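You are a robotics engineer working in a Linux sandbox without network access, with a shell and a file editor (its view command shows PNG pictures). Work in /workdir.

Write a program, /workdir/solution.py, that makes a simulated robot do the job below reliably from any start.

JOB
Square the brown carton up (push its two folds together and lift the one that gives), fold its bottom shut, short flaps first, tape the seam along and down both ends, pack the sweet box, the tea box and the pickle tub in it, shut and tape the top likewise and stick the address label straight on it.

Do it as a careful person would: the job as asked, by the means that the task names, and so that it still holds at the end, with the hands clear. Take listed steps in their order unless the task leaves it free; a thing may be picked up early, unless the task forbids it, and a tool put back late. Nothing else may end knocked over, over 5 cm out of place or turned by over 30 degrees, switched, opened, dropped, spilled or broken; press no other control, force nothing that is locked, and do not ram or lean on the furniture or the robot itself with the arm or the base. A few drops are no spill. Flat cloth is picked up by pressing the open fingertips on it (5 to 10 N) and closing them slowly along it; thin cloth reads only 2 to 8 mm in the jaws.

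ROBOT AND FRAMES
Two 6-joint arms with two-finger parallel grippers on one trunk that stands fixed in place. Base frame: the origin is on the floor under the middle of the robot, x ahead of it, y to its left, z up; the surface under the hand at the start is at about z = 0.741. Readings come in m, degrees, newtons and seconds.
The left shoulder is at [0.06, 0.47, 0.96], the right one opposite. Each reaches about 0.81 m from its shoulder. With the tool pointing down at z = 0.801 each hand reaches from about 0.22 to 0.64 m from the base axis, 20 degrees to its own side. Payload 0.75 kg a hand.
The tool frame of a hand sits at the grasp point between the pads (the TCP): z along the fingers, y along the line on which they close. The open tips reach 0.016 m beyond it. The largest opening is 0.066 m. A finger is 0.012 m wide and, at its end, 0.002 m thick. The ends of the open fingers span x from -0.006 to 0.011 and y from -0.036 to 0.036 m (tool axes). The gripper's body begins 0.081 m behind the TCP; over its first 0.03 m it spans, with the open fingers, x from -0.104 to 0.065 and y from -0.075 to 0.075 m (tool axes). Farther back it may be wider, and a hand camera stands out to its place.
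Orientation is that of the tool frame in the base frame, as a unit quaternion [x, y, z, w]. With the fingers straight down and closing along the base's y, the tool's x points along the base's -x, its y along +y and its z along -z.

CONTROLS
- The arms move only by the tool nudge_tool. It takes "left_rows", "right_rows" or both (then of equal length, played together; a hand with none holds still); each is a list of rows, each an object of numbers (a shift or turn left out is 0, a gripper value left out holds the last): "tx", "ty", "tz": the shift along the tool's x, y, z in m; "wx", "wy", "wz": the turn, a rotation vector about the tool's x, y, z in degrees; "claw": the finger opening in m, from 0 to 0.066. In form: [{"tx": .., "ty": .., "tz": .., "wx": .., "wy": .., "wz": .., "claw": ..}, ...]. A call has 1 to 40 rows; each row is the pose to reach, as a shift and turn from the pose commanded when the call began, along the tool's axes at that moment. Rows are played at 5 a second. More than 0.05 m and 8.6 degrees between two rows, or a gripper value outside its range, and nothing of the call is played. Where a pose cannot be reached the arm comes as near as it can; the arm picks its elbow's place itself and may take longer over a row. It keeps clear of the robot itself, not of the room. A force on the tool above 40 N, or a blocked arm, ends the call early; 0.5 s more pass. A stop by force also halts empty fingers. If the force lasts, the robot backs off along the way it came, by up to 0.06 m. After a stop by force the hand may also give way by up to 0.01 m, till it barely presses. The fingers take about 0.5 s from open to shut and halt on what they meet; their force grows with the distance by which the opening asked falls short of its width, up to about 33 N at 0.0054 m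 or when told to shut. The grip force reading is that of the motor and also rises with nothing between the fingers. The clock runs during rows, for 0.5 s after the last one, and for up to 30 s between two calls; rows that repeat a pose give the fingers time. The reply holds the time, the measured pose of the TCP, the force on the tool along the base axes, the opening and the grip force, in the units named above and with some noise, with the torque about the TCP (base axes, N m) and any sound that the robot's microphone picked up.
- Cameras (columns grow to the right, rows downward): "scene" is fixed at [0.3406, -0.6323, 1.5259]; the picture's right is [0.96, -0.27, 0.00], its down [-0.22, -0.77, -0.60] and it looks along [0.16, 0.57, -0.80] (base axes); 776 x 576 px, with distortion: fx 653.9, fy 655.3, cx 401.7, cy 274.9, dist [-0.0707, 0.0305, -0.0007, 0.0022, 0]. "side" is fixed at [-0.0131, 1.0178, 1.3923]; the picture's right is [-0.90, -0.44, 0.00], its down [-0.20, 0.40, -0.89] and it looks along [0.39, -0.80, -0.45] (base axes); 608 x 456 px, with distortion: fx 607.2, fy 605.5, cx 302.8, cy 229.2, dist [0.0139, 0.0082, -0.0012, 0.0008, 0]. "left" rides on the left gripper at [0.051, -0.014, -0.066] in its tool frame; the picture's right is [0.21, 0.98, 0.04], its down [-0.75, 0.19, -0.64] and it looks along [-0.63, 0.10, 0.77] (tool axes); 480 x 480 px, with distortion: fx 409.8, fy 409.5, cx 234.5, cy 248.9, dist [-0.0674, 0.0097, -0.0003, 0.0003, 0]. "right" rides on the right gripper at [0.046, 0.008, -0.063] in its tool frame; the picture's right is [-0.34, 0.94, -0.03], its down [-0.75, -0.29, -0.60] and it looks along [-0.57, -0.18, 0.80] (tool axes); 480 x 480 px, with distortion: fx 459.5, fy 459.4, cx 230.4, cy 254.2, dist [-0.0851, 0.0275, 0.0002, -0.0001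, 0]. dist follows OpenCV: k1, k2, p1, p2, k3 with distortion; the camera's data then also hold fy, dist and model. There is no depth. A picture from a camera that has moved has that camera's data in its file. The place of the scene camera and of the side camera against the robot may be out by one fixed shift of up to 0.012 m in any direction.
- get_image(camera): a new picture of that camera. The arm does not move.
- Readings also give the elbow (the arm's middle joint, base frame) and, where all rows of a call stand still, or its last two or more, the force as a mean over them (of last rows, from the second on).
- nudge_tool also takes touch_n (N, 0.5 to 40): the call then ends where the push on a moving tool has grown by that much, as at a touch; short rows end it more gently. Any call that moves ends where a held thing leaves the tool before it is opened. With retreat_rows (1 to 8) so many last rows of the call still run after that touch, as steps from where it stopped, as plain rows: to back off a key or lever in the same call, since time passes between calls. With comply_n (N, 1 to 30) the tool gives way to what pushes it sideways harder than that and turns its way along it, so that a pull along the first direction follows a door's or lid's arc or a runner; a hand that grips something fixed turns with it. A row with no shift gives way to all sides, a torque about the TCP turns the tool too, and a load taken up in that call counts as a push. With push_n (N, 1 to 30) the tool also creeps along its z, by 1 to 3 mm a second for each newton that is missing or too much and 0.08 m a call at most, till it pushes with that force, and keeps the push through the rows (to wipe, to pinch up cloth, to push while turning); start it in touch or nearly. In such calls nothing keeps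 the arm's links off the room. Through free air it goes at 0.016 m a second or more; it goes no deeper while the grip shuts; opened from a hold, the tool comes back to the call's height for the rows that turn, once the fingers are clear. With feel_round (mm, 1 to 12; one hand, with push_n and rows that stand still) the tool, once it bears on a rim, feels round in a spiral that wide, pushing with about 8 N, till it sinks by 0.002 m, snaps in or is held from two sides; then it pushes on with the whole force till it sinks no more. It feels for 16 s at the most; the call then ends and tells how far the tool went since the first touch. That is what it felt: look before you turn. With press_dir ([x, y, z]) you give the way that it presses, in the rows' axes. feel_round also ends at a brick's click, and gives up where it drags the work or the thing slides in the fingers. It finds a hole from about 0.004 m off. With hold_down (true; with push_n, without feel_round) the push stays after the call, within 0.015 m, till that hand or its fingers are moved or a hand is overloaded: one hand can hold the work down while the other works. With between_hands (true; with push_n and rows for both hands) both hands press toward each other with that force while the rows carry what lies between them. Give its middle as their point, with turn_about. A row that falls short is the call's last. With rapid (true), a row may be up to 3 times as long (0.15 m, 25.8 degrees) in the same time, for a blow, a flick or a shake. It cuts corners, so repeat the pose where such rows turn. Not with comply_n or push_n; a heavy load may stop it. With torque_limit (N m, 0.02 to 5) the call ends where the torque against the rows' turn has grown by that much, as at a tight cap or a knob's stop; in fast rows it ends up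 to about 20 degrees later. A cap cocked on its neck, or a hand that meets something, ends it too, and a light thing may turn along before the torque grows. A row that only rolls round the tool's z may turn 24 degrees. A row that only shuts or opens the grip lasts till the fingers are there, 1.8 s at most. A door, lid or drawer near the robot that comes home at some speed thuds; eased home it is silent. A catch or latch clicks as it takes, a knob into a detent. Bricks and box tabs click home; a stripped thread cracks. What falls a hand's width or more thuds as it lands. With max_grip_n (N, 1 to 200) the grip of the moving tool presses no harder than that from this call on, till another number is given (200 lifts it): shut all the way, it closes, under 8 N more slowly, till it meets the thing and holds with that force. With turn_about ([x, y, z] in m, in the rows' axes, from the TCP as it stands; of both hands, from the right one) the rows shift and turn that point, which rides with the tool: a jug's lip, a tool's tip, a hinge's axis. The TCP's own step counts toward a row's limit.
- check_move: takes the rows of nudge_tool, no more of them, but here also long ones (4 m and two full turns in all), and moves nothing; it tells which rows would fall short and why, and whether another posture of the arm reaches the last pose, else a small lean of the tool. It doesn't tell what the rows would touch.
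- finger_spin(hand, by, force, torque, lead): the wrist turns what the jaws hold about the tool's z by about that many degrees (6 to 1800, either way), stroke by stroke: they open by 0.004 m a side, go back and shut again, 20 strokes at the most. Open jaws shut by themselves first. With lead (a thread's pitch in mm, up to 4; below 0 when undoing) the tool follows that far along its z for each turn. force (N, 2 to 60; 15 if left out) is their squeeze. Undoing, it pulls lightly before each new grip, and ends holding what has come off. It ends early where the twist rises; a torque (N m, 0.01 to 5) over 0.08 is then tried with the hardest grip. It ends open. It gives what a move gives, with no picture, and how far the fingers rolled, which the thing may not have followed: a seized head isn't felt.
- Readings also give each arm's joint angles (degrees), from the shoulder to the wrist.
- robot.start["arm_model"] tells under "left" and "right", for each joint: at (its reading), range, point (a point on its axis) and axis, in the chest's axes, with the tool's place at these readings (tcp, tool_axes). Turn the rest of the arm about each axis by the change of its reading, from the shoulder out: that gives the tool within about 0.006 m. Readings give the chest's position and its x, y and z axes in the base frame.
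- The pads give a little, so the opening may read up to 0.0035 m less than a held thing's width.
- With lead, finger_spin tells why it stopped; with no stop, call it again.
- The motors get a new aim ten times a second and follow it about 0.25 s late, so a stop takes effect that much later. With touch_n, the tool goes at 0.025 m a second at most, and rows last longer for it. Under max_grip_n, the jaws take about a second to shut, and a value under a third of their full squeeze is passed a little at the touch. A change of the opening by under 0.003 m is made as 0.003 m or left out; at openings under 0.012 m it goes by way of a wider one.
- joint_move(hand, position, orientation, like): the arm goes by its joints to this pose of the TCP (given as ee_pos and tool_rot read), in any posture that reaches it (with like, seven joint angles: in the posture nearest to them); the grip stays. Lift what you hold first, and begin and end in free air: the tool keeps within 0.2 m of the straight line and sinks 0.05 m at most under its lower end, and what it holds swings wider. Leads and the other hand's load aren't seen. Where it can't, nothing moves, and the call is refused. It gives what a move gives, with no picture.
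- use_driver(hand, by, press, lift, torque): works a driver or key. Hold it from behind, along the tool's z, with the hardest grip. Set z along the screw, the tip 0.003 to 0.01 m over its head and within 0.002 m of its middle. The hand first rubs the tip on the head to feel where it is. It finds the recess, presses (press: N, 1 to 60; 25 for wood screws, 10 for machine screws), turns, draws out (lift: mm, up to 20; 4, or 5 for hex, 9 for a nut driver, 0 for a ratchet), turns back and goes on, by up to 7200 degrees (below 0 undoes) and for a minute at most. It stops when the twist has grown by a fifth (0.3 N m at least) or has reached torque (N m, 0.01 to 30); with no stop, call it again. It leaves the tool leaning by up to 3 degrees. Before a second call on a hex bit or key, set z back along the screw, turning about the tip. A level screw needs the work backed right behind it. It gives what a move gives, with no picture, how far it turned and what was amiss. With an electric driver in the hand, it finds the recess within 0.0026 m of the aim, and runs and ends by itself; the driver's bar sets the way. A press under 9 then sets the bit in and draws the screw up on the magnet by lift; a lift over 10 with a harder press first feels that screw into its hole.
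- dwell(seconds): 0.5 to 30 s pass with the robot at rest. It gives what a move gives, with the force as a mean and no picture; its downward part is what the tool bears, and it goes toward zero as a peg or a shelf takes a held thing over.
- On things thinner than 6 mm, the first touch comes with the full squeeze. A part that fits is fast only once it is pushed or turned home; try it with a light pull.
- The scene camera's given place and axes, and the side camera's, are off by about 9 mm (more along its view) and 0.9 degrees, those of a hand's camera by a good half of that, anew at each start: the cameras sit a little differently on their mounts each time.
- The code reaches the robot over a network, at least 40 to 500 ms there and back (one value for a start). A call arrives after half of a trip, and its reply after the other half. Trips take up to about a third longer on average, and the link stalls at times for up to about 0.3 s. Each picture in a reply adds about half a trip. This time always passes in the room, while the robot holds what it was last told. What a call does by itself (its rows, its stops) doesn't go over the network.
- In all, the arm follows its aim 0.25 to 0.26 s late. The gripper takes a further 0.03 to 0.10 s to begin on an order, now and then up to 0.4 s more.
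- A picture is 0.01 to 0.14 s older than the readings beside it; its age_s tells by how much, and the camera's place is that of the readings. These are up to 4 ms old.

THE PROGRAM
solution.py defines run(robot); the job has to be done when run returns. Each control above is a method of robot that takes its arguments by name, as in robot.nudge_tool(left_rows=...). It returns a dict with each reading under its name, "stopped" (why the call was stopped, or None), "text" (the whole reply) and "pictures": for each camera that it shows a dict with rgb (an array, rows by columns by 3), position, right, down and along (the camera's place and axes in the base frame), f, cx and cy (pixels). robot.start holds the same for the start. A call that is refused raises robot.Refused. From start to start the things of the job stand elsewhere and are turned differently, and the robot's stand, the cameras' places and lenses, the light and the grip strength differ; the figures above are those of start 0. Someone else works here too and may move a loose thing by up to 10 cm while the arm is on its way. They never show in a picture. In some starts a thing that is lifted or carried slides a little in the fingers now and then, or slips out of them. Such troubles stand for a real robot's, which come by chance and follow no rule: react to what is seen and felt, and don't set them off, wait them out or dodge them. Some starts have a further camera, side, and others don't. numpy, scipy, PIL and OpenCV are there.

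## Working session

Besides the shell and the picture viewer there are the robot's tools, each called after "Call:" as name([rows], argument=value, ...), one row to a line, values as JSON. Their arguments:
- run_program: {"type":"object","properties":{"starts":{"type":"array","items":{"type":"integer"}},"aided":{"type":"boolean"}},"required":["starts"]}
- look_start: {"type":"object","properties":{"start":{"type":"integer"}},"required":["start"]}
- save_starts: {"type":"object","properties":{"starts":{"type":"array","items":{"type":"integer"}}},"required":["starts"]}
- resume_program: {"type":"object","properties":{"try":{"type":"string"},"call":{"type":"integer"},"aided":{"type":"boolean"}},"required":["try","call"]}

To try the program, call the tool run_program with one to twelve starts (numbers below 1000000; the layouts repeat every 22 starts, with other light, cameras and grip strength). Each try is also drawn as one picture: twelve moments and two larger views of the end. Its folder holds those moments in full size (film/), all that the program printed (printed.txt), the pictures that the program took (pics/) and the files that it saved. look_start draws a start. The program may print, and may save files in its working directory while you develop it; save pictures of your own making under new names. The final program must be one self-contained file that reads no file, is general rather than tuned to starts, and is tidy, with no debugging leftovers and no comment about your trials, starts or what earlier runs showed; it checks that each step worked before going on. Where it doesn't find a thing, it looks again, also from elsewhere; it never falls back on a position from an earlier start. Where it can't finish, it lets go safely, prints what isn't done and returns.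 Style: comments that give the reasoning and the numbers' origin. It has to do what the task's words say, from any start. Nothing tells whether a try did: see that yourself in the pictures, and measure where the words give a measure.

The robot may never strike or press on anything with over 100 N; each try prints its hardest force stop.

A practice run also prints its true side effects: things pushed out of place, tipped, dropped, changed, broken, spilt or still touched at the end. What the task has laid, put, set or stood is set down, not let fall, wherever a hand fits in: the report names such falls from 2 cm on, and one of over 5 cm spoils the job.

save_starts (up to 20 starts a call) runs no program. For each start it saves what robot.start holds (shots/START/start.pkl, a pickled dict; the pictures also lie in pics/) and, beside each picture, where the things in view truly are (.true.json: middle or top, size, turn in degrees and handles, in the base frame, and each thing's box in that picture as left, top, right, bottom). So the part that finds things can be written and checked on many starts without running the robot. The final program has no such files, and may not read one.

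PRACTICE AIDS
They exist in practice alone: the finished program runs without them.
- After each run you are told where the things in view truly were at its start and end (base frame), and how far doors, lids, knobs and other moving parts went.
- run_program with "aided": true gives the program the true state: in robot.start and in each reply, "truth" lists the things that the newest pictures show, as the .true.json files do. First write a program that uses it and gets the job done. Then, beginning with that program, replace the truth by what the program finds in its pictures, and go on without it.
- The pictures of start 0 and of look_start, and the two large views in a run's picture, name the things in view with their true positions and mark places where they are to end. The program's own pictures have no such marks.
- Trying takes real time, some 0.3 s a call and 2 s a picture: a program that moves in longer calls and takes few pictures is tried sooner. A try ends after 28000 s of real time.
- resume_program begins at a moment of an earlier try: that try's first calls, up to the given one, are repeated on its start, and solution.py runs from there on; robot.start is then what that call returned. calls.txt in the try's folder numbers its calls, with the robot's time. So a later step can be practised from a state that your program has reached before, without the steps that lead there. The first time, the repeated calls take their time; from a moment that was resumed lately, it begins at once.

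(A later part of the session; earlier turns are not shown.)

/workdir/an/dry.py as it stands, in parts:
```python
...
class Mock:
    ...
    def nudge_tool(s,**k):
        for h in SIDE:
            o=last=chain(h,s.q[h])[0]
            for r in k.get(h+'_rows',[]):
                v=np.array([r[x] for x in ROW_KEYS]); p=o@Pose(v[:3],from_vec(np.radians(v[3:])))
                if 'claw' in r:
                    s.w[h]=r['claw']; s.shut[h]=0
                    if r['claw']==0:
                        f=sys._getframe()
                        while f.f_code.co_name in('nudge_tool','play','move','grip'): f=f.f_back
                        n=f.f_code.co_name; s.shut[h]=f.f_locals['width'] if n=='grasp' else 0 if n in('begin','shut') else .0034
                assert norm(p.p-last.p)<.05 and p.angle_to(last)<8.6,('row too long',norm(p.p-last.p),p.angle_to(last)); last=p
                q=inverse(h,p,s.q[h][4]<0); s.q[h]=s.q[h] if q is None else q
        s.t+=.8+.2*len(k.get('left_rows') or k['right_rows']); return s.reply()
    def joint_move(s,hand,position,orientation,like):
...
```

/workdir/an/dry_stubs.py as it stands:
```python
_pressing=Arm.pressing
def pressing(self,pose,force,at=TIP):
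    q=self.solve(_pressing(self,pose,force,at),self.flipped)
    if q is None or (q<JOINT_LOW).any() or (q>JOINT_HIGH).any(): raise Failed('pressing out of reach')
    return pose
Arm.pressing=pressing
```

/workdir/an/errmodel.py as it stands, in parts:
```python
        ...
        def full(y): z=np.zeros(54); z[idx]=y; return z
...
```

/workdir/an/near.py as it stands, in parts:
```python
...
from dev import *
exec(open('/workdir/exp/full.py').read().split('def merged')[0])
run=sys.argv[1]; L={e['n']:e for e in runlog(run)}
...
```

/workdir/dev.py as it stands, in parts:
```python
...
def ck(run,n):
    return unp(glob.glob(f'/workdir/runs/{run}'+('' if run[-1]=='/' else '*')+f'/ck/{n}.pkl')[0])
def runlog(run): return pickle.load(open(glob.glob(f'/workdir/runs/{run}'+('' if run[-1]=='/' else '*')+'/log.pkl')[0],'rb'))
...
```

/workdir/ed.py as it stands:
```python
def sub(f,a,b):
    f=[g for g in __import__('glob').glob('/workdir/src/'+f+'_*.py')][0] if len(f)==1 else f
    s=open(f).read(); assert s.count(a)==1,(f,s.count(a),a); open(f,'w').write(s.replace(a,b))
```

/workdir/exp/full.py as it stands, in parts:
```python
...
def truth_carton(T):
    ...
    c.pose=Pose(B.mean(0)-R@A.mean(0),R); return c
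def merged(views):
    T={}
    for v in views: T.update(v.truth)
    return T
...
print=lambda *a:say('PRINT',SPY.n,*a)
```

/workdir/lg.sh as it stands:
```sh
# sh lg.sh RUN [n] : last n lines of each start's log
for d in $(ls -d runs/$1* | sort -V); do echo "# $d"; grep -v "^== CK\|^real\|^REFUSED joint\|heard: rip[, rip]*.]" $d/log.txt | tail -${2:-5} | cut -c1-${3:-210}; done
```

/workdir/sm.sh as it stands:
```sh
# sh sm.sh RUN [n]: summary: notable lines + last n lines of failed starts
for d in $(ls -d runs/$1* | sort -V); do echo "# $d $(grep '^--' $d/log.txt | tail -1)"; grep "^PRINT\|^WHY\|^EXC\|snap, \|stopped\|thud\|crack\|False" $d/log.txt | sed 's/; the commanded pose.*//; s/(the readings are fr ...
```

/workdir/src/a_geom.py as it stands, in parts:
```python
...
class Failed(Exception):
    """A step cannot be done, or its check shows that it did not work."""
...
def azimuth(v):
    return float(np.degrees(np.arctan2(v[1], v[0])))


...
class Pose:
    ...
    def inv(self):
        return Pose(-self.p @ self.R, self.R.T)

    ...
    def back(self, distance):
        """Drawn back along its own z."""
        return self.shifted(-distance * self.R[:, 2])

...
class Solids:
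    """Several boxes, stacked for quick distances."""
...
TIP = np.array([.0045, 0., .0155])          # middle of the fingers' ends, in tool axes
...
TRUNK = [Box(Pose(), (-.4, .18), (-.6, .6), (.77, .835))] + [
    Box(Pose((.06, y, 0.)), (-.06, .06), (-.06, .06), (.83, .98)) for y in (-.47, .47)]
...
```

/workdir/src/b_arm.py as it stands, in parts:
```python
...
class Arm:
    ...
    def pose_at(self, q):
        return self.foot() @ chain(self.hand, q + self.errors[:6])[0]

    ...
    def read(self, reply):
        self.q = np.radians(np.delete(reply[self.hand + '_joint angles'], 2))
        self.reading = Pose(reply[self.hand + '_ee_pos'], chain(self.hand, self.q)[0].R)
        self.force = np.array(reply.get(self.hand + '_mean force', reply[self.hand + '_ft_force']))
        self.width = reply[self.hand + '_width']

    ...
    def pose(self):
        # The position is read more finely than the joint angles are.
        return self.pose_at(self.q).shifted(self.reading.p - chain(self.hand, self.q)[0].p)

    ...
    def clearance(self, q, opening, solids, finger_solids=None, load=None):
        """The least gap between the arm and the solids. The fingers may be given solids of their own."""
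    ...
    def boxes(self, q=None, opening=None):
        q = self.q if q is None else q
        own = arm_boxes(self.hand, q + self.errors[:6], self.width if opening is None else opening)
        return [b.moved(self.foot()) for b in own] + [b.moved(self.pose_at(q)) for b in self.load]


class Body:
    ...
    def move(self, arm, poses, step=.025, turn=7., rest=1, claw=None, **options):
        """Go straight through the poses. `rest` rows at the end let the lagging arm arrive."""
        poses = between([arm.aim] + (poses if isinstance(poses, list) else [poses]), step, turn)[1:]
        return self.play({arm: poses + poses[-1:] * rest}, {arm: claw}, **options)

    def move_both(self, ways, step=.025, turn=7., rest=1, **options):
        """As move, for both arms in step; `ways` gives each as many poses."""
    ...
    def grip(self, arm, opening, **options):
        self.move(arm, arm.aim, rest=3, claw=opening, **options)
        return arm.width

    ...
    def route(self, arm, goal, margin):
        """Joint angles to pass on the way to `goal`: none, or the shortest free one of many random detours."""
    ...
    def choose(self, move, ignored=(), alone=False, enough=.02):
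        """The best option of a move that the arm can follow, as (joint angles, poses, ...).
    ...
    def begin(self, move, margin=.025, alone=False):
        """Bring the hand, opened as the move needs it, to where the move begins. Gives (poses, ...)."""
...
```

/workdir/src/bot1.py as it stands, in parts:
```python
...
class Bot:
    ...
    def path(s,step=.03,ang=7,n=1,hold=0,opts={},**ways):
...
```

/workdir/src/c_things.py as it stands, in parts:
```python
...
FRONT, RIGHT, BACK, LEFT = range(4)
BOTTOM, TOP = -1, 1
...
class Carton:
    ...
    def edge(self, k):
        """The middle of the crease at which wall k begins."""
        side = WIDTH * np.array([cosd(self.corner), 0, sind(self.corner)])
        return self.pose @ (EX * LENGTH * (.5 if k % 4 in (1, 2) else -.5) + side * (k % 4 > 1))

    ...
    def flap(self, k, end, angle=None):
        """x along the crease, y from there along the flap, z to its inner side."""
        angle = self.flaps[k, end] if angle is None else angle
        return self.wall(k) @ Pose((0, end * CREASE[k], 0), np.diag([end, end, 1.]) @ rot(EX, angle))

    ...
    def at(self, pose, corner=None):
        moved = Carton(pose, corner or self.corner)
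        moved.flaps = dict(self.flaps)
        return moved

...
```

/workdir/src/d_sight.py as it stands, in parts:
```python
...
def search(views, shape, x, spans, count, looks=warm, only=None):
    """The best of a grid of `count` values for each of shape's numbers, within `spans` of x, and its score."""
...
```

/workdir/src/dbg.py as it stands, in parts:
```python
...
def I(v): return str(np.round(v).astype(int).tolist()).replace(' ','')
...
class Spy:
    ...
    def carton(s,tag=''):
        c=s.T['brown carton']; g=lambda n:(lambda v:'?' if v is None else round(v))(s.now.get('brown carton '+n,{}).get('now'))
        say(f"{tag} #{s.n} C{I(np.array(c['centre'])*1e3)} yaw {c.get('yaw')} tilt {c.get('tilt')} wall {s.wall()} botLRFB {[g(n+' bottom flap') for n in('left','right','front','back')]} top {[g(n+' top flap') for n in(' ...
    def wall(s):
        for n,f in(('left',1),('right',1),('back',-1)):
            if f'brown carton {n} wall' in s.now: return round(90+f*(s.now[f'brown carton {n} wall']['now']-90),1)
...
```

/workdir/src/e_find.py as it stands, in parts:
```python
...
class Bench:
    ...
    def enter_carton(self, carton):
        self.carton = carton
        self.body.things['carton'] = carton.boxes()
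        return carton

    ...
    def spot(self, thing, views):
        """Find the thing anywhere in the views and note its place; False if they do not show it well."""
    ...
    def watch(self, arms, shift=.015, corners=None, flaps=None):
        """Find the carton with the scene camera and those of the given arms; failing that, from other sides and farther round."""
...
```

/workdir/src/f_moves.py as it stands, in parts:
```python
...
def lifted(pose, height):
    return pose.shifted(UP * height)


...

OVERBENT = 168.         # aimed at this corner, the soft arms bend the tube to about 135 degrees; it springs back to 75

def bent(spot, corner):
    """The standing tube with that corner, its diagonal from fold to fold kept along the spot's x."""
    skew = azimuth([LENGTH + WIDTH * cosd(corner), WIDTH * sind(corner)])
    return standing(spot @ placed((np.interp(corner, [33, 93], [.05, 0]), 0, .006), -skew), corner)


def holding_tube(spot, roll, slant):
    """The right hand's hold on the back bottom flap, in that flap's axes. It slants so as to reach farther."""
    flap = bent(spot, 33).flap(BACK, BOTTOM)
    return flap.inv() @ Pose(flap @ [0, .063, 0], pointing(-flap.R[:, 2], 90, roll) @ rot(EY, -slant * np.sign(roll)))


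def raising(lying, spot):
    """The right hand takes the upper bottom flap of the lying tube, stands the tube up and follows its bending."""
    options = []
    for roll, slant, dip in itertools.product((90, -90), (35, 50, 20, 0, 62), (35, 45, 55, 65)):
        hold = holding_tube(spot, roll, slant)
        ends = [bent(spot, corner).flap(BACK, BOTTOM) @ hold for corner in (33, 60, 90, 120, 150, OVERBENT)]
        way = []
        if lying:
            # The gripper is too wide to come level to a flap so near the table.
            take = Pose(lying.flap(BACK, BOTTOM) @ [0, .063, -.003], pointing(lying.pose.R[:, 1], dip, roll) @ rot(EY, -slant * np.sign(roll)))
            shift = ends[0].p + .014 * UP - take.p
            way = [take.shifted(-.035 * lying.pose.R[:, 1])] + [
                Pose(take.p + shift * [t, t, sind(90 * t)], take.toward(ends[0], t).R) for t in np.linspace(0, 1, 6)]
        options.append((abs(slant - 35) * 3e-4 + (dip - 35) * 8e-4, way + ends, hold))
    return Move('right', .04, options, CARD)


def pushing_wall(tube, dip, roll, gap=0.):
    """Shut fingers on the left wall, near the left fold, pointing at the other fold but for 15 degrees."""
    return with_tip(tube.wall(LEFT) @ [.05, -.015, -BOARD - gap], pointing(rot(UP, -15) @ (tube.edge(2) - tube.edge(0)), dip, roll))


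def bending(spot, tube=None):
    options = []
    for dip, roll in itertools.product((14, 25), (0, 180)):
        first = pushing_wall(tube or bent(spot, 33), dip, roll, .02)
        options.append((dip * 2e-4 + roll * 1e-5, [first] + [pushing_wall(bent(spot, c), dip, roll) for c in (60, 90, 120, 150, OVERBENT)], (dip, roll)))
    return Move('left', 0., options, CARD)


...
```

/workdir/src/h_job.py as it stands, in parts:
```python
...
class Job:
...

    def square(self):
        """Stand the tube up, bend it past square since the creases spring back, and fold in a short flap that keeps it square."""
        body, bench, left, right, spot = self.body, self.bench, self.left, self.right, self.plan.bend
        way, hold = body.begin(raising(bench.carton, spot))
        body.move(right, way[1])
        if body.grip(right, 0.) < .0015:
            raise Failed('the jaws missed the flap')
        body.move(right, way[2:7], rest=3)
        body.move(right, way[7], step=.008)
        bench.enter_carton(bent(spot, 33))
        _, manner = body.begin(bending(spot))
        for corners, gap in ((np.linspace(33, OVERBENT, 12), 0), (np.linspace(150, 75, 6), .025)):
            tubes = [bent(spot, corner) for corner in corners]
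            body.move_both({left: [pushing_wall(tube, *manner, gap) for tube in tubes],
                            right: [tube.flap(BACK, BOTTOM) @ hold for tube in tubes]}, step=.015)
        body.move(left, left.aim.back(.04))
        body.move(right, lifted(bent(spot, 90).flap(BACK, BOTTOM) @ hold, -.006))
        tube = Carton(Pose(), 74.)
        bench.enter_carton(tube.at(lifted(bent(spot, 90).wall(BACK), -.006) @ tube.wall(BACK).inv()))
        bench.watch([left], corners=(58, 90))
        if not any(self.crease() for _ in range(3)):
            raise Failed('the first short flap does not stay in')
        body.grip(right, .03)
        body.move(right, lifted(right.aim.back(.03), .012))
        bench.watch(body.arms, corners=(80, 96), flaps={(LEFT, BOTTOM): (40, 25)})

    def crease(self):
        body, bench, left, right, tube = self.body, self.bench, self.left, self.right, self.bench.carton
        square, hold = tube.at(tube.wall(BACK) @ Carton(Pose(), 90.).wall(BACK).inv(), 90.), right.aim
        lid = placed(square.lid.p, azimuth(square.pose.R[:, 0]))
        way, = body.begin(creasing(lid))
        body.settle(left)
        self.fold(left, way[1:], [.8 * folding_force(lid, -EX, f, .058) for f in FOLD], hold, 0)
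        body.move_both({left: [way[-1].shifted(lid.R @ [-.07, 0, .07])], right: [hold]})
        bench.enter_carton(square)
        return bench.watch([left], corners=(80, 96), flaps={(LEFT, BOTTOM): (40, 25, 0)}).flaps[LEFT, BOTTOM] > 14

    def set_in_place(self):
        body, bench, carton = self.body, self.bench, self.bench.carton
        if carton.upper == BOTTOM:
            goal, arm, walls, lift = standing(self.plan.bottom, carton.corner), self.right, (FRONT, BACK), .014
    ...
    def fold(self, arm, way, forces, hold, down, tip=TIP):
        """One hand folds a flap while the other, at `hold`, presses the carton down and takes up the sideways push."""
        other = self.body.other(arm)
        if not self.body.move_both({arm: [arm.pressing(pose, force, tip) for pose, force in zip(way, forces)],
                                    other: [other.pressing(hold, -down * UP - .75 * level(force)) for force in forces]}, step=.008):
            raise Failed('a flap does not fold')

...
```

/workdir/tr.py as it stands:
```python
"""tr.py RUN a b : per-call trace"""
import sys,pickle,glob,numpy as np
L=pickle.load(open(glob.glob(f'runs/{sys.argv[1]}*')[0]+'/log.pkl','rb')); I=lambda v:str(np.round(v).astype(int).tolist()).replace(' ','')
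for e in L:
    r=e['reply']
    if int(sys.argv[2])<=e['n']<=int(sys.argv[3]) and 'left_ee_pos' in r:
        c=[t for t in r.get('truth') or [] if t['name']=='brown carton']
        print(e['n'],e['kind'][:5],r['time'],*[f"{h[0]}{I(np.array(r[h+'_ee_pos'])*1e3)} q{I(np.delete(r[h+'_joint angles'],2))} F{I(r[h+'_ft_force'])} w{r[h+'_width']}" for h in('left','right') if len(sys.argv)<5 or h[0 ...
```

```bash
cd /workdir && cat dev.py | head -40; cat > an/bend.py <<'E'
from dev import *
import glob,re
exec(open('/workdir/exp/full.py').read().split('def merged')[0])
for d in sorted(sum((glob.glob(f'/workdir/runs/{r}*') for r in sys.argv[1:]),[])):
    run=d.split('/')[-1]+'/'
    txt=open(d+'/log.txt').read(); m=re.search(r'CK s4 #(\d+)',txt)
    if not m: continue
    n0=int(m[1]); L={e['n']:e for e in runlog(run)}
    nb=next((n for n in range(n0,n0+30) if n in L and len(L[n]['kw'].get('left_rows',[]))>15 and 'right_rows' in L[n]['kw']),None)
    if not nb: continue
    s=run
    def tc(n): 
        t=truth_carton({t['name']:t for t in L[n]['reply']['truth']}); return t
    job=ck(run,nb-1)[2]; t=tc(nb-1); c=t.at(job.G.inv()@t.pose); spot=job.plan.bend; m=bent(spot,33)
    l=job.body.left
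    s+=f" spot{I([*spot.p[:2]*1e3,azimuth(spot.R[:,0])])} w0 {tc(n0+1).corner:.0f} w {c.corner:.0f} fold0 err {I((c.edge(0)-m.edge(0))@spot.R*1e3)} fold2 {I((c.edge(2)-m.edge(2))@spot.R*1e3)} tip on wall {I(c.wall(LEFT).inv()@(l.pose@TIP)*1e3)} -> {tc(nb).corner:.0f} {tc(nb+1).corner:.0f} {tc(nb+3).corner:.0f}"
    r=job.body.right; s+=f" rz{I(r.pose.R[:,2]@spot.R*100)}"
    print(s)
E
./py an/bend.py 055 06
```

```text
"""from dev import * : loads the sources into this namespace (offline analysis)"""
import sys,glob,os
_src=''.join(open(f).read() for f in sorted(glob.glob('/workdir/src/[a-z]_*.py'))+['/workdir/src/dbg.py'])
_cwd=os.getcwd(); os.makedirs('/tmp/mock',exist_ok=True); os.chdir('/tmp/mock'); exec(compile(_src,'src','exec')); os.chdir(_cwd)
def ck(run,n):
    return unp(glob.glob(f'/workdir/runs/{run}'+('' if run[-1]=='/' else '*')+f'/ck/{n}.pkl')[0])
def runlog(run): return pickle.load(open(glob.glob(f'/workdir/runs/{run}'+('' if run[-1]=='/' else '*')+'/log.pkl')[0],'rb'))
say=print
import json
def truth(n):
    T={}
    for f in glob.glob(f'/workdir/shots/{n}/pics/*.true.json'):
        for t in json.load(open(f))['things']: T[t['name']]=t
    return T
def shot(n): return pickle.load(open(f'/workdir/shots/{n}/start.pkl','rb'))
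LAY=pickle.load(open('/workdir/an/lay.pkl','rb'))
class Rb:
    def __init__(s,start): s.start=start
def views_of(run,upto=10**9):
    """body and the Views of a run"""
    L=runlog(run); b=Body(Rb(L[0]['reply'])); V=[]
    for e in L[1:upto]:
        if e['kind']=='get_image':
            (c,p),=e['reply']['pictures'].items(); v=View(p,b,getattr(b,c,None)); v.n=e['n']; v.truth={t['name']:t for t in e['reply'].get('truth') or []}; V.append(v)
        else: b.note(e['reply'])
    return b,V
def shot_view(n):
    s=shot(n); b=Body(Rb(s)); return b,View(s['pictures']['scene'],b)
def mont(ims,cols,w,name='/workdir/v/a.png'):
    ims=[cv2.resize(i,(w,int(w*i.shape[0]/i.shape[1])),interpolation=cv2.INTER_AREA) for i in ims]; h=max(i.shape[0] for i in ims)
    ims=[np.pad(i,((0,h-i.shape[0]),(0,0),(0,0))) for i in ims]; ims+=[ims[0]*0]*(-len(ims)%cols)
    cv2.imwrite(name,np.vstack([np.hstack(ims[i:i+cols]) for i in range(0,len(ims),cols)])[...,::-1])
np.set_printoptions(precision=2,suppress=True,linewidth=200)
def job_view(run,n,L=None):
    """the Job as it was before picture n, and that picture's View"""
    L=L or {e['n']:e for e in runlog(run)}; m=n
    while not glob.glob(f'/workdir/runs/{run}'+('' if run[-1]=='/' else '*')+f'/ck/{m}.pkl'):
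        m-=1; assert m>0
    job=ck(run,m)[2]; (c,p),=L[n]['reply']['pictures'].items(); v=View(p,job.body,getattr(job.body,c,None)); v.truth={t['name']:t for t in L[n]['reply'].get('truth') or []}
    return job,v
055_start0/ spot[431,-60,-65] w0 92 w 84 fold0 err [109,-132,-5] fold2 [-158,126,-4] tip on wall [7,-102,-25] -> 87 87 90 rz[-15,18,-97]
060_start1/ spot[400,-60,-65] w0 18 w 18 fold0 err [-10,29,-4] fold2 [-1,7,-3] tip on wall [49,-22,-5] -> 135 85 88 rz[-75,19,-64]
060_start14/ spot[400,-60,-65] w0 17 w 18 fold0 err [-10,37,-6] fold2 [-1,12,0] tip on wall [50,-22,-3] -> 135 76 82 rz[-56,15,-82]
060_start16/ spot[400,-60,-65] w0 18 w 20 fold0 err [-12,27,-5] fold2 [-4,6,-2] tip on wall [47,-21,-5] -> 135 81 82 rz[-56,14,-82]
060_start3/ spot[400,-60,-65] w0 18 w 19 fold0 err [-8,38,-7] fold2 [0,11,1] tip on wall [51,-23,-3] -> 135 77 83 rz[-56,15,-81]
060_start5/ spot[430,-60,-65] w0 18 w 19 fold0 err [-7,36,-6] fold2 [2,11,1] tip on wall [53,-23,-4] -> 135 79 84 rz[-56,14,-82]
067_start1/ spot[400,-60,-65] w0 18 w 22 fold0 err [-7,28,-4] fold2 [0,4,-2] tip on wall [52,-22,-4] -> 135 76 79 rz[-56,14,-82]
067_start13/ spot[461,-60,-65] w0 18 w 18 fold0 err [-13,35,-6] fold2 [-3,14,1] tip on wall [46,-24,-5] -> 135 80 87 rz[-56,14,-81]
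067_start16/ spot[400,-60,-65] w0 18 w 19 fold0 err [-12,28,-5] fold2 [-3,6,-4] tip on wall [47,-22,-4] -> 135 86 85 rz[-56,14,-82]
067_start3/ spot[400,-60,-65] w0 17 w 19 fold0 err [-7,38,-6] fold2 [2,12,1] tip on wall [53,-23,-4] -> 135 73 81 rz[-56,15,-82]
069_start10/ spot[468,-60,-65] w0 18 w 18 fold0 err [-10,36,-6] fold2 [-1,13,0] tip on wall [49,-24,-4] -> 135 80 85 rz[-56,14,-82]
069_start12/ spot[468,-60,-65] w0 18 w 10 fold0 err [2,67,-5] fold2 [9,0,-4] tip on wall [61,-59,13] -> 75 35 35 rz[-55,15,-82]
069_start13/ spot[461,-60,-65] w0 18 w 19 fold0 err [-10,35,-6] fold2 [-2,12,1] tip on wall [48,-25,-5] -> 135 78 84 rz[-56,14,-82]
069_start6/ spot[400,-60,-65] w0 18 w 18 fold0 err [-9,36,-7] fold2 [0,14,1] tip on wall [51,-23,-5] -> 135 79 87 rz[-56,14,-81]
069_start7/ spot[360,-100,-58] w0 18 w 16 fold0 err [-2,54,-5] fold2 [5,4,-1] tip on wall [60,-21,25] -> 2 17 19 rz[-56,15,-82]
069_start9/ spot[475,-60,-65] w0 17 w 17 fold0 err [1,54,-6] fold2 [8,6,0] tip on wall [61,-23,22] -> 2 15 16 rz[-55,15,-82]
```

```bash
cd /workdir && sh lg.sh 069_start13 6 200; cat an/tr.py; sed -n '/^class Sight/,$p' src/d_sight.py
```

```text
# runs/069_start13
track #188 v3 1s share 0.74 moved [-3,6,20] -0 corner 18 flaps [] | ERR [0,0,0] -0.0 true corner 18 tilt 0 flaps []
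-- squaring it up
track #208 v2 0s share 0.32 | ERR [6,20,-7] -0.1 true corner 84 tilt 3 flaps []
track #212 v2 2s share 0.30 | ERR [6,20,-7] -0.1 true corner 84 tilt 3 flaps []
track #216 v2 5s share 0.27 | ERR [6,20,-7] -0.0 true corner 84 tilt 3 flaps []
EXC 216 Failed('the carton is not to be seen as it should be') square>watch | ['bench.watch([left], corners=(58, 90))'] 
"""./py an/tr.py RUN N.. : tracker calls, fitted (red) and true (green)"""
from dev import *
def load(run,n):
    ns,V,last,args,t,G,c=unp(glob.glob(f'/workdir/runs/{run}*/tr/{n}.pkl')[0]); views=[]
    for rgb,told,q,hand,focal,centre,dist,pose,robot in V:
        v=View.__new__(View); v.rgb,v.told,v.q,v.focal,v.centre,v.dist,v.pose,v.robot=rgb,told,q,focal,centre,dist,pose,robot; v.arm=hand; v.size=np.array(rgb.shape[1::-1])
        r,g,b=cv2.split(np.log(cv2.GaussianBlur(rgb.astype(np.float32),(0,0),.6)+6)); v.tones=np.dstack([(r+g+b)/3,r-g,g-b]); views.append(v)
    if t: t=t.at(G.inv()@t.pose); t.flaps={k:0 if np.isnan(a) else a for k,a in t.flaps.items()}
    return views,last,args,t,c
def draw(v,cs,crop=True):
    im=cv2.resize(v.rgb,None,fx=2,fy=2); P=[]
    for c,col in cs:
        if c is None: continue
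        B=c.boxes()
        for b in B:
            pts=np.concatenate([b.pose@(np.linspace(p,q,25)*b.half) for p,q in(((-1,-1,-1),(1,-1,-1)),((1,-1,-1),(1,1,-1)),((1,1,-1),(-1,1,-1)),((-1,1,-1),(-1,-1,-1)))]); P.append(v.pixels(pts)*2)
            if col:
                for x,y in v.pixels(pts[v.sees(pts,B)])*2+.5: cv2.circle(im,(int(x),int(y)),1,col,-1)
    P=np.concatenate(P); lo=np.maximum(P.min(0)-40,0).astype(int); hi=(P.max(0)+40).astype(int)
    return im[lo[1]:hi[1],lo[0]:hi[0]] if crop else im
if __name__=='__main__':
    ims=[]
    for n in sys.argv[2:]:
        views,last,args,t,c=load(sys.argv[1],n); ims+=[draw(v,[(t,(0,255,0)),(c or last,(255,0,0))]) for v in views]
    mont(ims,min(len(ims),4) if len(ims)!=6 else 3,420)
class Sight:
    """Takes pictures, and picks out colours in them."""

    def __init__(self, body):
        self.body = body
        self.casts = {}         # each camera's colour cast
        self.wood = 0.          # the yellowest that the table gets
        self.mounts = {arm: arm.reading.inv() @ told_pose(body.reply['pictures'][arm.hand]) for arm in body.arms}

    def picture(self, arm=None):
        name = arm.hand if arm else 'scene'
        if arm:
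            # A picture is older than its readings, so the arm has to have stood still for a moment.
            self.body.wait(.5)
        return View(self.body.robot.get_image(camera=name)['pictures'][name], self.body, arm)

    def overview(self):
        """A list with a picture by the scene camera, if that could be calibrated."""
        return [self.picture()] if None in self.casts else []

    def look(self, arm, target, distance, swerve=0., dip=60., roll=None):
        """A picture of `target` by the hand's camera, as nearly as the arm can from the given side.

        swerve: how far the view's heading departs from that of the arm; roll: 180 has the camera under the hand.
        """
        body, side, options = self.body, SIDE[arm.hand], []
        rolls = [(abs(d) * 5e-5, roll + d) for d in (0, -20, 20)] if roll is not None else [(0, r) for r in range(45, 360, 45)]
        for turn, lower, (cost, r) in itertools.product((0, -15, 15, -30, 30), (0, 8, 16, 24, 32, -8), rolls):
            along = heading(azimuth(target - shoulder(arm.hand)) + side * (swerve + turn))
            along = along * cosd(dip - lower) - UP * sind(dip - lower)
            # The fingers fill the picture's lower corners, so the target is put above its middle.
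            R = axes_zx(along, np.cross(along, UP)) @ rot(UP, side * r) @ rot(EX, -6)
            options.append((cost + abs(turn) * 1e-4 + abs(lower) * 1.5e-4, [Pose(target - along * distance, R) @ self.mounts[arm].inv()]))
        body.begin(Move(arm.hand, OPEN, options, load=arm.load, least=.015))
        arm.idle = True
        return self.picture(arm)

    def learn_colours(self, views, card, wood):
        """From points that lie on the carton and on the bare table."""
        def tones(view, points):
            return view.tones_at(view.pixels(points))[view.sees(points)]

        for arm in {view.arm for view in views}:
            seen = np.concatenate([tones(view, card) for view in views if view.arm is arm])
            self.casts[arm] = (np.median([*seen, CARD_TONE], axis=0) - CARD_TONE) * [0, 1, 1]
        self.wood = np.percentile(np.concatenate([tones(view, wood) - self.casts[view.arm] for view in views])[:, 2], 96)

    def coloured(self, view, colour):
        """A mask of the pixels that have this colour."""
        light, red, yellow = cv2.split(cv2.GaussianBlur(view.tones, (0, 0), .7) - np.float32(self.casts.get(view.arm, 0)))
        lit = light > 3.2
        if colour == 'green':
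            return lit & (red < .15 * yellow - .12) & (yellow > .06)
        if colour == 'pink':
            return lit & (red - yellow > .12) & (red > .1) & (red < .78)
        if colour == 'red':
            return lit & (red - .25 * yellow > .55)
        if colour == 'tape':
            return lit & (red > .17 + .2 * yellow) & (red < .6) & (yellow > .5)
        # The exposure follows the scene, so brightness is judged against that of wood and card.
        table = warm(view.tones)
        light = light - (np.percentile(light[table], 70) if table.mean() > .02 else 4.9)
        if colour == 'white':
            return (np.abs(red) < .13) & (np.abs(yellow) < .16) & (light > -.1)
        # Yellow; where the lamp glares on it, it is nearly white.
        return lit & (red > -.03) & (red < .17 + .2 * yellow) & (np.maximum(yellow - self.wood, 0) / .14 + np.maximum(light, 0) / .33 > 1)

    def patches(self, view, colour, height):
        """For each patch of that colour: its outline in pixels, and the middle and area that it has if it lies at that height."""
        mask = cv2.morphologyEx(self.coloured(view, colour).astype(np.uint8), cv2.MORPH_CLOSE, np.ones((3, 3)))
        mask = cv2.morphologyEx(mask, cv2.MORPH_OPEN, np.ones((3, 3)))
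        for contour in cv2.findContours(mask, cv2.RETR_EXTERNAL, cv2.CHAIN_APPROX_SIMPLE)[0]:
            if cv2.contourArea(contour) > 60:
                pixels = cv2.convexHull(contour)[:, 0].astype(float)
                shape = cv2.moments(view.ground(pixels, height)[:, :2].astype(np.float32) * 1e3)
                if shape['m00'] > 0:
                    yield pixels, np.array([shape['m10'], shape['m01']]) / shape['m00'] / 1e3, shape['m00'] / 1e6
```

```bash
cd /workdir && ./py an/tr.py 069_start13 208 212; sed -n '/^class Edges/,/^def fit_outline/p' src/d_sight.py
```

```text
class Edges:
    """The pieces of edge that a view should show of some plates, and how much each shift of a
    piece across itself, by up to `reach` pixels, looks like the end of an even face."""

    def __init__(self, view, plates, reach, looks=warm, only=None):
        self.view, self.reach = view, reach
        local, index = [np.zeros((0, 3, 3))], []
        for k in range(len(plates)) if only is None else only:
            facing = unit(view.pose.p - plates[k].pose.p) @ plates[k].pose.R[:, 2]
            if abs(facing) > .12:
                local.append(rim(*plates[k].half[:2].round(4)) + UP * np.sign(facing) * plates[k].half[2])
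                index += [k] * len(local[-1])
        self.local, self.index = np.concatenate(local), np.array(index, int)
        if index:
            start, end, inside = self.points(plates).transpose(1, 0, 2)
            # Where the face runs on into the next plate, as over an unbent crease, there is no edge to see.
            seen = view.sees(inside, plates) & (np.abs(Solids(plates).distance(2.5 * (start + end) - 4 * inside)) > .0005)
            self.local, self.index = self.local[seen], self.index[seen]
        start, end, inside = view.pixels(self.points(plates)).transpose(1, 0, 2)
        self.middle, normal = (start + end) / 2, (end - start)[:, ::-1] * [1, -1]
        normal *= np.sign(((self.middle - inside) * normal).sum(1, keepdims=True))
        self.normal = normal / (np.linalg.norm(normal, axis=1, keepdims=True) + 1e-9)
        self.evidence = np.zeros((0, 2 * reach + 1), np.float32)
        if len(start):
            along = start[:, None] + np.linspace(0, 1, 7)[:, None] * (end - start)[:, None]
            profile = view.tones_at(along[:, :, None] + np.arange(-reach - 7, reach + 2)[:, None] * self.normal[:, None, None]).mean(1)
            at = {k: profile[:, 7 + k:8 + k + 2 * reach] for k in range(-7, 2)}
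            step, uneven = (np.linalg.norm(d * [1, 3, 2], axis=2)
                            for d in (at[1] - at[-1], (at[-2] + at[-3]) / 2 - (at[-5] + at[-6] + at[-7]) / 3))
            # Asking for an even inside passes over the wood's grain and the far side of the board's cut edge.
            self.evidence = np.nan_to_num(np.log1p(step / .03) * np.exp(-(uneven / (.06 + .2 * step)) ** 2)
                                          * looks(at[-3])).astype(np.float32)

    def points(self, plates):
        R, p = np.array([b.pose.R for b in plates]), np.array([b.pose.p for b in plates])
        return self.local @ R[self.index].transpose(0, 2, 1) + p[self.index, None]

    def shifts(self, plates):
        return ((self.view.pixels(self.points(plates)[:, :2]).mean(1) - self.middle) * self.normal).sum(1)

    def match(self):
        """Each piece's best shift, to a fraction of a pixel, and a weight for it."""
        k = np.clip(self.evidence.argmax(1), 1, 2 * self.reach - 1)
        a, b, c = (self.evidence[np.arange(len(k)), k + d] for d in (-1, 0, 1))
        self.found = k - self.reach + np.clip(.5 * (a - c) / np.minimum(a - 2 * b + c, -1e-6), -.5, .5)
        self.weight = np.clip(b - GRAIN, 0, 1) * (b >= a) * (b >= c)
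        return self

    def misses(self, plates):
        return (self.shifts(plates) - self.found) * self.weight

    def hits(self, plates):
        return (self.weight > .25) & (np.abs(self.shifts(plates) - self.found) < 1.3)

    def share(self, plates):
        return self.hits(plates).sum() / (len(self.found) + 8)


GRAIN = .6          # the evidence that a picture's grain gives by itself


def search(views, shape, x, spans, count, looks=warm, only=None):
    """The best of a grid of `count` values for each of shape's numbers, within `spans` of x, and its score."""
    x, spans = np.array(x, float), np.array(spans, float)
    steps = np.diag(spans)[spans > 0]
    grid = np.array(list(itertools.product(np.linspace(-1, 1, count), repeat=len(steps))), np.float32)
    scores = -1e-3 * (grid ** 2).sum(1)
    for view in views:
        edges = Edges(view, shape(x), 1, looks, only)
        if len(edges.index):
            slopes = np.array([edges.shifts(shape(x + .1 * step)) * 10 for step in steps], np.float32)
            edges = Edges(view, shape(x), int(min(np.abs(slopes).sum(0).max(), 110)) + 1, looks, only)
            slack = int(np.median(np.linalg.norm(slopes, axis=0)) / (count - 1) + 1.5)
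            evidence = np.maximum(cv2.dilate(edges.evidence, np.ones((1, 2 * slack + 1))), GRAIN) - GRAIN
            shifts = np.clip((grid @ slopes + edges.reach + .5).astype(int), 0, 2 * edges.reach)
            scores += np.minimum(evidence, 1.5)[np.arange(len(evidence)), shifts].sum(1)
    return x + grid[scores.argmax()] @ steps, float(scores.max())


def scan(views, shape, seeds, spans, looks=warm):
    """The best place among those within `spans` of any seed."""
    def best(places, spans, keep):
        return sorted((search(views, shape, x, spans, 9, looks) for x in places), key=lambda found: -found[1])[:keep]

    return best([x for x, _ in best(seeds, spans, 8)], .35 * np.array(spans), 1)[0][0]


def around(x, spans, counts):
    """A grid of seeds about x, so spaced that their spans overlap a little."""
    return x + 1.8 * np.array(spans) * list(itertools.product(*(np.arange(n) - (n - 1) / 2 for n in counts)))


def polish(views, shape, x, spans, looks=warm, only=None, reaches=(7, 4, 2)):
    """Fit shape's numbers to the nearest edges. Gives them, the share of the pieces that were found, and the pieces."""
    x, spans = np.array(x, float), np.array(spans, float)
    steps = np.diag(spans)[spans > 0]
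    for reach in reaches:
        plates = shape(x)
        edges = [Edges(view, plates, reach, looks, only).match() for view in views]

        def misses(change):
            moved = shape(x + change @ steps)
            return np.concatenate([e.misses(moved) for e in edges] + [change * 2])

        x = x + least_squares(misses, np.zeros(len(steps)), loss='cauchy', f_scale=reach / 3, max_nfev=8).x @ steps
    plates = shape(x)
    found = np.concatenate([e.hits(plates) for e in edges])
    return x, float(found.sum() / (len(found) + 8)), edges


BEARINGS = np.array([heading(a)[:2] for a in range(0, 360, 12)])


def fit_outline(sightings, corners, faint, x, doubt, blinds):
```

View /workdir/v/a.png

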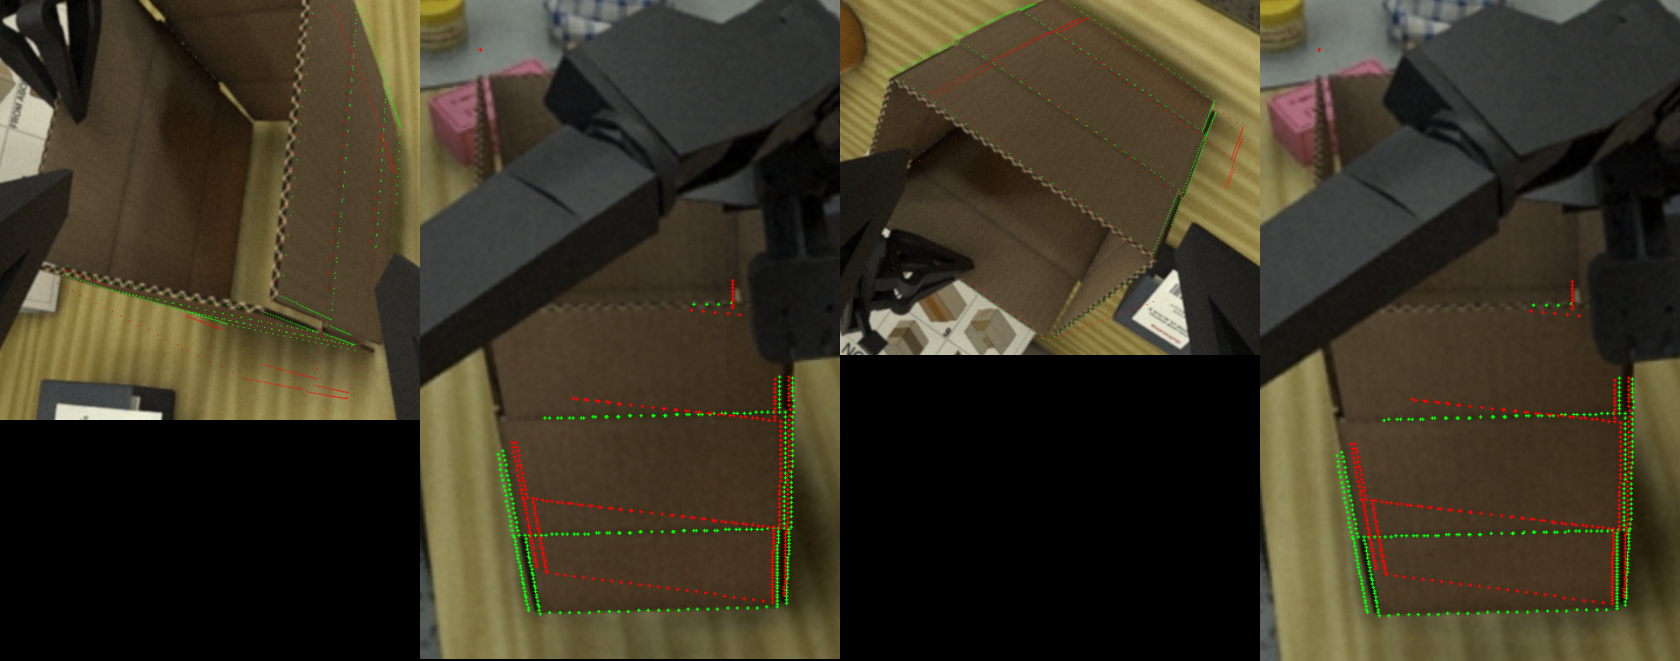

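```bash
cd /workdir && for r in 069_start6 069_start10 068_start1 067_start16 067_start3; do echo $r; awk '/^--/{printf "\n  %s: ", substr($0,4,14)} /^track/{match($0,/share [0-9.]+/); s=substr($0,RSTART+7,RLENGTH-7); match($0,/tilt [0-9]+/); t=substr($0,RSTART+5,RLENGTH-5); match($0,/ERR [^ ]+/); e=substr($0,RSTART+4,RLENGTH-4); printf "%s/t%s%s ", s,t,e}' runs/$r/log.txt | grep "/t"; done
```

```text
069_start6
  opening the ca: .61/t0[0,0,-1] .63/t0[0,0,-1] .61/t0[0,0,-1] .62/t0[0,0,0] .61/t0[0,0,-2] 
  squaring it up: .46/t2[2,0,-1] .55/t2[3,1,1] .52/t0[1,1,4] 
  shutting the b: .64/t0[2,2,2] .51/t0[3,0,1] .51/t0[1,1,-2] .45/t0[2,3,-3] 
  taping the bot: .47/t0[0,1,1] 
  turning the ca: .42/t0[2,-1,2] 
  spreading its : .55/t0[2,0,0] 
  shutting the t: .58/t0[-2,1,1] .47/t0[2,0,0] .53/t0[2,2,-3] .51/t0[3,1,-3] 
  taping the top: .46/t0[2,1,-2] 
069_start10
  opening the ca: .75/t0[0,0,-1] 
  squaring it up: .49/t2[-1,1,1] .51/t1[0,0,1] .39/t0[1,1,2] 
  shutting the b: .57/t0[1,2,0] .51/t0[2,-1,-5] .48/t0[3,1,-4] .49/t0[4,4,-5] 
  taping the bot: .53/t0[-1,0,0] .48/t0[0,0,0] .55/t0[0,1,-1] 
  turning the ca: .50/t0[1,1,0] 
  spreading its : .60/t0[-1,1,0] 
  shutting the t: .61/t0[1,1,-1] .46/t0[3,2,-2] .62/t0[2,1,-3] .59/t0[3,3,-5] 
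  taping the top: .47/t0[2,-1,-2] 
068_start1
  shutting the b: .70/t0[1,1,0] .59/t0[0,0,-2] .58/t0[0,1,-3] .49/t0[-1,3,-3] 
  taping the bot: .45/t0[-2,2,-2] 
  turning the ca: .45/t0[3,0,0] 
  spreading its : .42/t0[0,1,-1] 
  shutting the t: .56/t0[-2,1,-1] .36/t0[2,8,-4] .48/t0[2,1,-3] .45/t0[4,0,0] 
  taping the top: .43/t0[2,2,-2] 
067_start16
  opening the ca: .74/t0[0,0,-1] .66/t0[0,-1,0] 
  squaring it up: .59/t0[2,-1,0] .65/t0[1,1,-1] 
  shutting the b: .66/t0[0,1,1] .56/t0[1,1,1] .61/t0[0,0,-3] .58/t0[1,2,-2] 
  taping the bot: .42/t0[0,0,-2] 
  turning the ca: .57/t0[0,0,1] 
  spreading its : .58/t0[-1,-1,1] 
067_start3
  opening the ca: .76/t0[0,0,-1] .66/t0[0,0,-1] 
  squaring it up: .47/t2[0,4,-2] .57/t0[1,1,0] 
  shutting the b: .72/t0[1,2,0] .65/t0[0,1,0] .48/t0[1,1,-2] .71/t0[0,1,-1] 
  taping the bot: .57/t0[1,2,0] .56/t0[1,2,0] .57/t0[1,2,0] .61/t0[1,2,0] 
```

```bash
cd /workdir
cat ed.py; cat an/dry.py; cat > /tmp/e.py <<'E'
from ed import sub
sub('f','''OVERBENT = 168. ''','''OPENED = 18.            # the corner to which the opened tube springs back
OVERBENT = 168. ''')
sub('f','np.interp(corner, [33, 93], [.05, 0])','np.interp(corner, [OPENED, 93], [.05, 0])')
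sub('f','flap = bent(spot, 33).flap(BACK, BOTTOM)','flap = bent(spot, OPENED).flap(BACK, BOTTOM)')
sub('f','for corner in (33, 60, 90, 120, 150, OVERBENT)]','for corner in (OPENED, 55, 90, 120, 150, OVERBENT)]')
sub('f','''def bending(spot, tube=None):
    options = []
    for dip, roll in itertools.product((14, 25), (0, 180)):
        first = pushing_wall(tube or bent(spot, 33), dip, roll, .02)
        options.append((dip * 2e-4 + roll * 1e-5, [first] + [pushing_wall(bent(spot, c), dip, roll) for c in (60, 90, 120, 150, OVERBENT)], (dip, roll)))
''','''def bending(spot, corner=OPENED):
    options = []
    for dip, roll in itertools.product((14, 25), (0, 180)):
        way = [pushing_wall(bent(spot, c), dip, roll) for c in np.linspace(corner, OVERBENT, 6)]
        options.append((dip * 2e-4 + roll * 1e-5, [pushing_wall(bent(spot, corner), dip, roll, .045), *way], (dip, roll)))
''')
sub('h',open('/workdir/src/h_job.py').read().split('    def square(self):')[1].split('    def crease(self):')[0],'''
        """Stand the tube up, bend it past square since the creases spring back, and fold in a short flap that keeps it square."""
        body, bench, right, spot = self.body, self.bench, self.right, self.plan.bend
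        way, hold = body.begin(raising(bench.carton, spot))
        body.move(right, way[1])
        if body.grip(right, 0.) < .0015:
            raise Failed('the jaws missed the flap')
        body.move(right, way[2:7], rest=3)
        body.move(right, way[7], step=.008)
        bench.enter_carton(bent(spot, OPENED))
        if not any(self.bend(hold) for _ in range(3)):
            raise Failed('the tube does not stay open')
        if not any(self.crease() for _ in range(3)):
            raise Failed('the first short flap does not stay in')
        body.grip(right, .03)
        body.move(right, lifted(right.aim.back(.03), .012))
        bench.watch(body.arms, corners=(80, 96), flaps={(LEFT, BOTTOM): (40, 25)})

    def bend(self, hold):
        body, bench, left, right, spot = self.body, self.bench, self.left, self.right, self.plan.bend
        first = bench.enter_carton(bent(spot, bench.carton.corner))
        body.move(right, first.flap(BACK, BOTTOM) @ hold, step=.012)
        _, manner = body.begin(bending(spot, first.corner))
        for corners, gap in ((np.linspace(first.corner, OVERBENT, 12), 0), (np.linspace(150, 75, 6), .025)):
            tubes = [bent(spot, corner) for corner in corners]
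            body.move_both({left: [pushing_wall(tube, *manner, gap) for tube in tubes],
                            right: [tube.flap(BACK, BOTTOM) @ hold for tube in tubes]}, step=.015)
        body.move(left, left.aim.back(.04))
        # The tube has turned in the jaws, so they let it settle on the table and take it anew.
        tube = bench.enter_carton(bent(lifted(spot, -.006), 84))
        body.move(right, lifted(tube.flap(BACK, BOTTOM) @ hold, -.003))
        body.grip(right, .024)
        tube = bench.watch([left], .03, corners=(12, 92))
        body.move(right, tube.flap(BACK, BOTTOM) @ hold, step=.008)
        if body.grip(right, 0.) < .0015:
            raise Failed('the jaws missed the flap')
        return tube.corner > 58

''')
E
./py /tmp/e.py; cat > /tmp/r2.py <<'E'
from dev import *
import re
run='069_start2/'; txt=open('/workdir/runs/'+run+'log.txt').read(); n=int(re.search(r'EXC (\d+)',txt)[1]); job=ck(run,n)[2]; b=job.body; r=b.right
path,*_=b.choose(raising(job.bench.carton,job.plan.bend),alone=True)
print(np.degrees(r.q),np.degrees(path[0]),r.pose.p,r.pose_at(path[0]).p, r.width)
for name in list(b.things)+['trunk','left']:
    s=Solids(TRUNK if name=='trunk' else b.left.boxes() if name=='left' else b.things[name]); print(name,round(r.clearance(path[0],r.width,s),3),round(r.clearance(r.q,r.width,s),3))
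t0=time.time()
try: print(np.degrees(b.route(r,path[0],.025)))
except Failed as e: print(e)
print(time.time()-t0)
E
./py /tmp/r2.py
```

```text
def sub(f,a,b):
    f=[g for g in __import__('glob').glob('/workdir/src/'+f+'_*.py')][0] if len(f)==1 else f
    s=open(f).read(); assert s.count(a)==1,(f,s.count(a),a); open(f,'w').write(s.replace(a,b))
"""kinematic dry run of the whole job on layouts, perception stubbed: ./py an/dry.py 0 1 2"""
import dev
from dev import *
from an.bench import bench
import traceback

class Mock:
    class Refused(Exception): pass
    def __init__(s):
        s.start=shot(0); s.q={h:np.radians(np.delete(s.start[h+'_joint angles'],2)) for h in SIDE}; s.w={h:OPEN for h in SIDE}; s.t=1; s.n=0; s.shut={h:0 for h in SIDE}
    def reply(s):
        r=dict(time=round(s.t,1),stopped=None,text='time:',pictures={},heard='snap' if any(f.f_code.co_name=='end_strip' and 'higher' in f.f_locals for f,_ in traceback.walk_stack(sys._getframe())) else 'rip'); s.n+=1
        for h in SIDE:
            q=getattr(s.body,h).aim_q
            r.update({h+'_joint angles':np.insert(np.degrees(q),2,0),h+'_ee_pos':chain(h,q)[0].p,h+'_ft_force':[0,0,0],h+'_width':max(s.w[h],s.shut[h])})
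        return r
    def nudge_tool(s,**k):
        for h in SIDE:
            o=last=chain(h,s.q[h])[0]
            for r in k.get(h+'_rows',[]):
                v=np.array([r[x] for x in ROW_KEYS]); p=o@Pose(v[:3],from_vec(np.radians(v[3:])))
                if 'claw' in r:
                    s.w[h]=r['claw']; s.shut[h]=0
                    if r['claw']==0:
                        f=sys._getframe()
                        while f.f_code.co_name in('nudge_tool','play','move','grip'): f=f.f_back
                        n=f.f_code.co_name; s.shut[h]=f.f_locals['width'] if n=='grasp' else 0 if n in('begin','shut') else .0034
                assert norm(p.p-last.p)<.05 and p.angle_to(last)<8.6,('row too long',norm(p.p-last.p),p.angle_to(last)); last=p
                q=inverse(h,p,s.q[h][4]<0); s.q[h]=s.q[h] if q is None else q
        s.t+=.8+.2*len(k.get('left_rows') or k['right_rows']); return s.reply()
    def joint_move(s,hand,position,orientation,like):
        s.q[hand]=inverse(hand,Pose(position,Rotation.from_quat(orientation).as_matrix()),like[5]<0); s.t+=2.5; return s.reply()
    def dwell(s,seconds): s.t+=seconds; return s.reply()
def track(self,views,shift=.015,corners=None,flaps=None):
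    last=self.carton; c=last.at(last.pose,np.mean(corners) if corners else None)
    if corners and corners[0]>30: c.pose=c.pose.shifted(level(last.middle-c.middle))
    c.flaps.update({k:np.mean(v) if v[1]<100 else 88 for k,v in (flaps or {}).items()})
    return self.enter_carton(c)
Bench.track=track; Sight.picture=lambda *a:None; _t=Bench.taped
def taped(s):
    with suppress(AttributeError): _t(s)
    return True
Bench.taped=taped; Bench.confirm=lambda *a:True; Bench.spot=lambda *a:True; Bench.survey=lambda s:None; Sight.picture=lambda *a:None; Sight.overview=lambda *a:[]
exec(open('/workdir/an/dry_stubs.py').read())
def dry(k):
    b,B=bench(k); R=b.robot=Mock(); R.body=b; job=Job.__new__(Job); job.body=b; job.bench=B; job.left,job.right=b.arms; job.plan=Plan(B)
    out=[]; t0=time.time(); f=f'/tmp/plan{k}.pkl'
    try:
        for j,(name,step) in enumerate(job.steps()):
            t=R.t
            if j==1 and '-c' in sys.argv and os.path.exists(f):
                job.plan.__dict__.update(unp(f))
            else: step()
            if j==1: pickle.dump({a:v for a,v in job.plan.__dict__.items() if a not in('bench','body','swept')},open(f,'wb'))
            out.append(f'{R.t-t:.0f}')
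        print(k,'OK',' '.join(f'{n} {I([*s.p[:2]*1e3,azimuth(s.R[:,0])])}' for n,s in vars(job.plan).items() if isinstance(s,Pose)),f'| t={R.t:.0f} n={R.n} cpu={time.time()-t0:.0f}',flush=True)
    except Exception as e:
        tb=[x for x in traceback.extract_tb(e.__traceback__)][1:]; L=dev._src.split('\n')
        print(k,'FAIL',j,name,repr(e),'>'.join(x.name for x in tb if x.name in Job.__dict__),[L[x.lineno-1].strip()[:110] for x in tb if x.filename=='src' and x.name in Job.__dict__][-1:] if isinstance(e,Failed) else L[tb[-1].lineno-1],flush=True)
    return job
if __name__=='__main__':
    for k in [int(a) for a in sys.argv[1:] if a[0]!='-']: dry(k)
[-12.  -42.8 159.   69.6  56.2  25.6] [-22.82  40.47 150.04 -98.07 -73.55 -75.48] [ 0.27 -0.36  0.99] [ 0.28 -0.36  0.8 ] 0.04
table 0.005 0.212
leaflet 0.366 0.465
carton 0.001 0.174
counter 0.701 0.722
tape gun 0.223 0.322
address label 0.367 0.412
pickle tub 0.52 0.553
sweet box 0.542 0.585
tea box 0.662 0.696
trunk 0.003 0.045
left 0.814 0.752
no free way for the right arm
16.65146255493164
```

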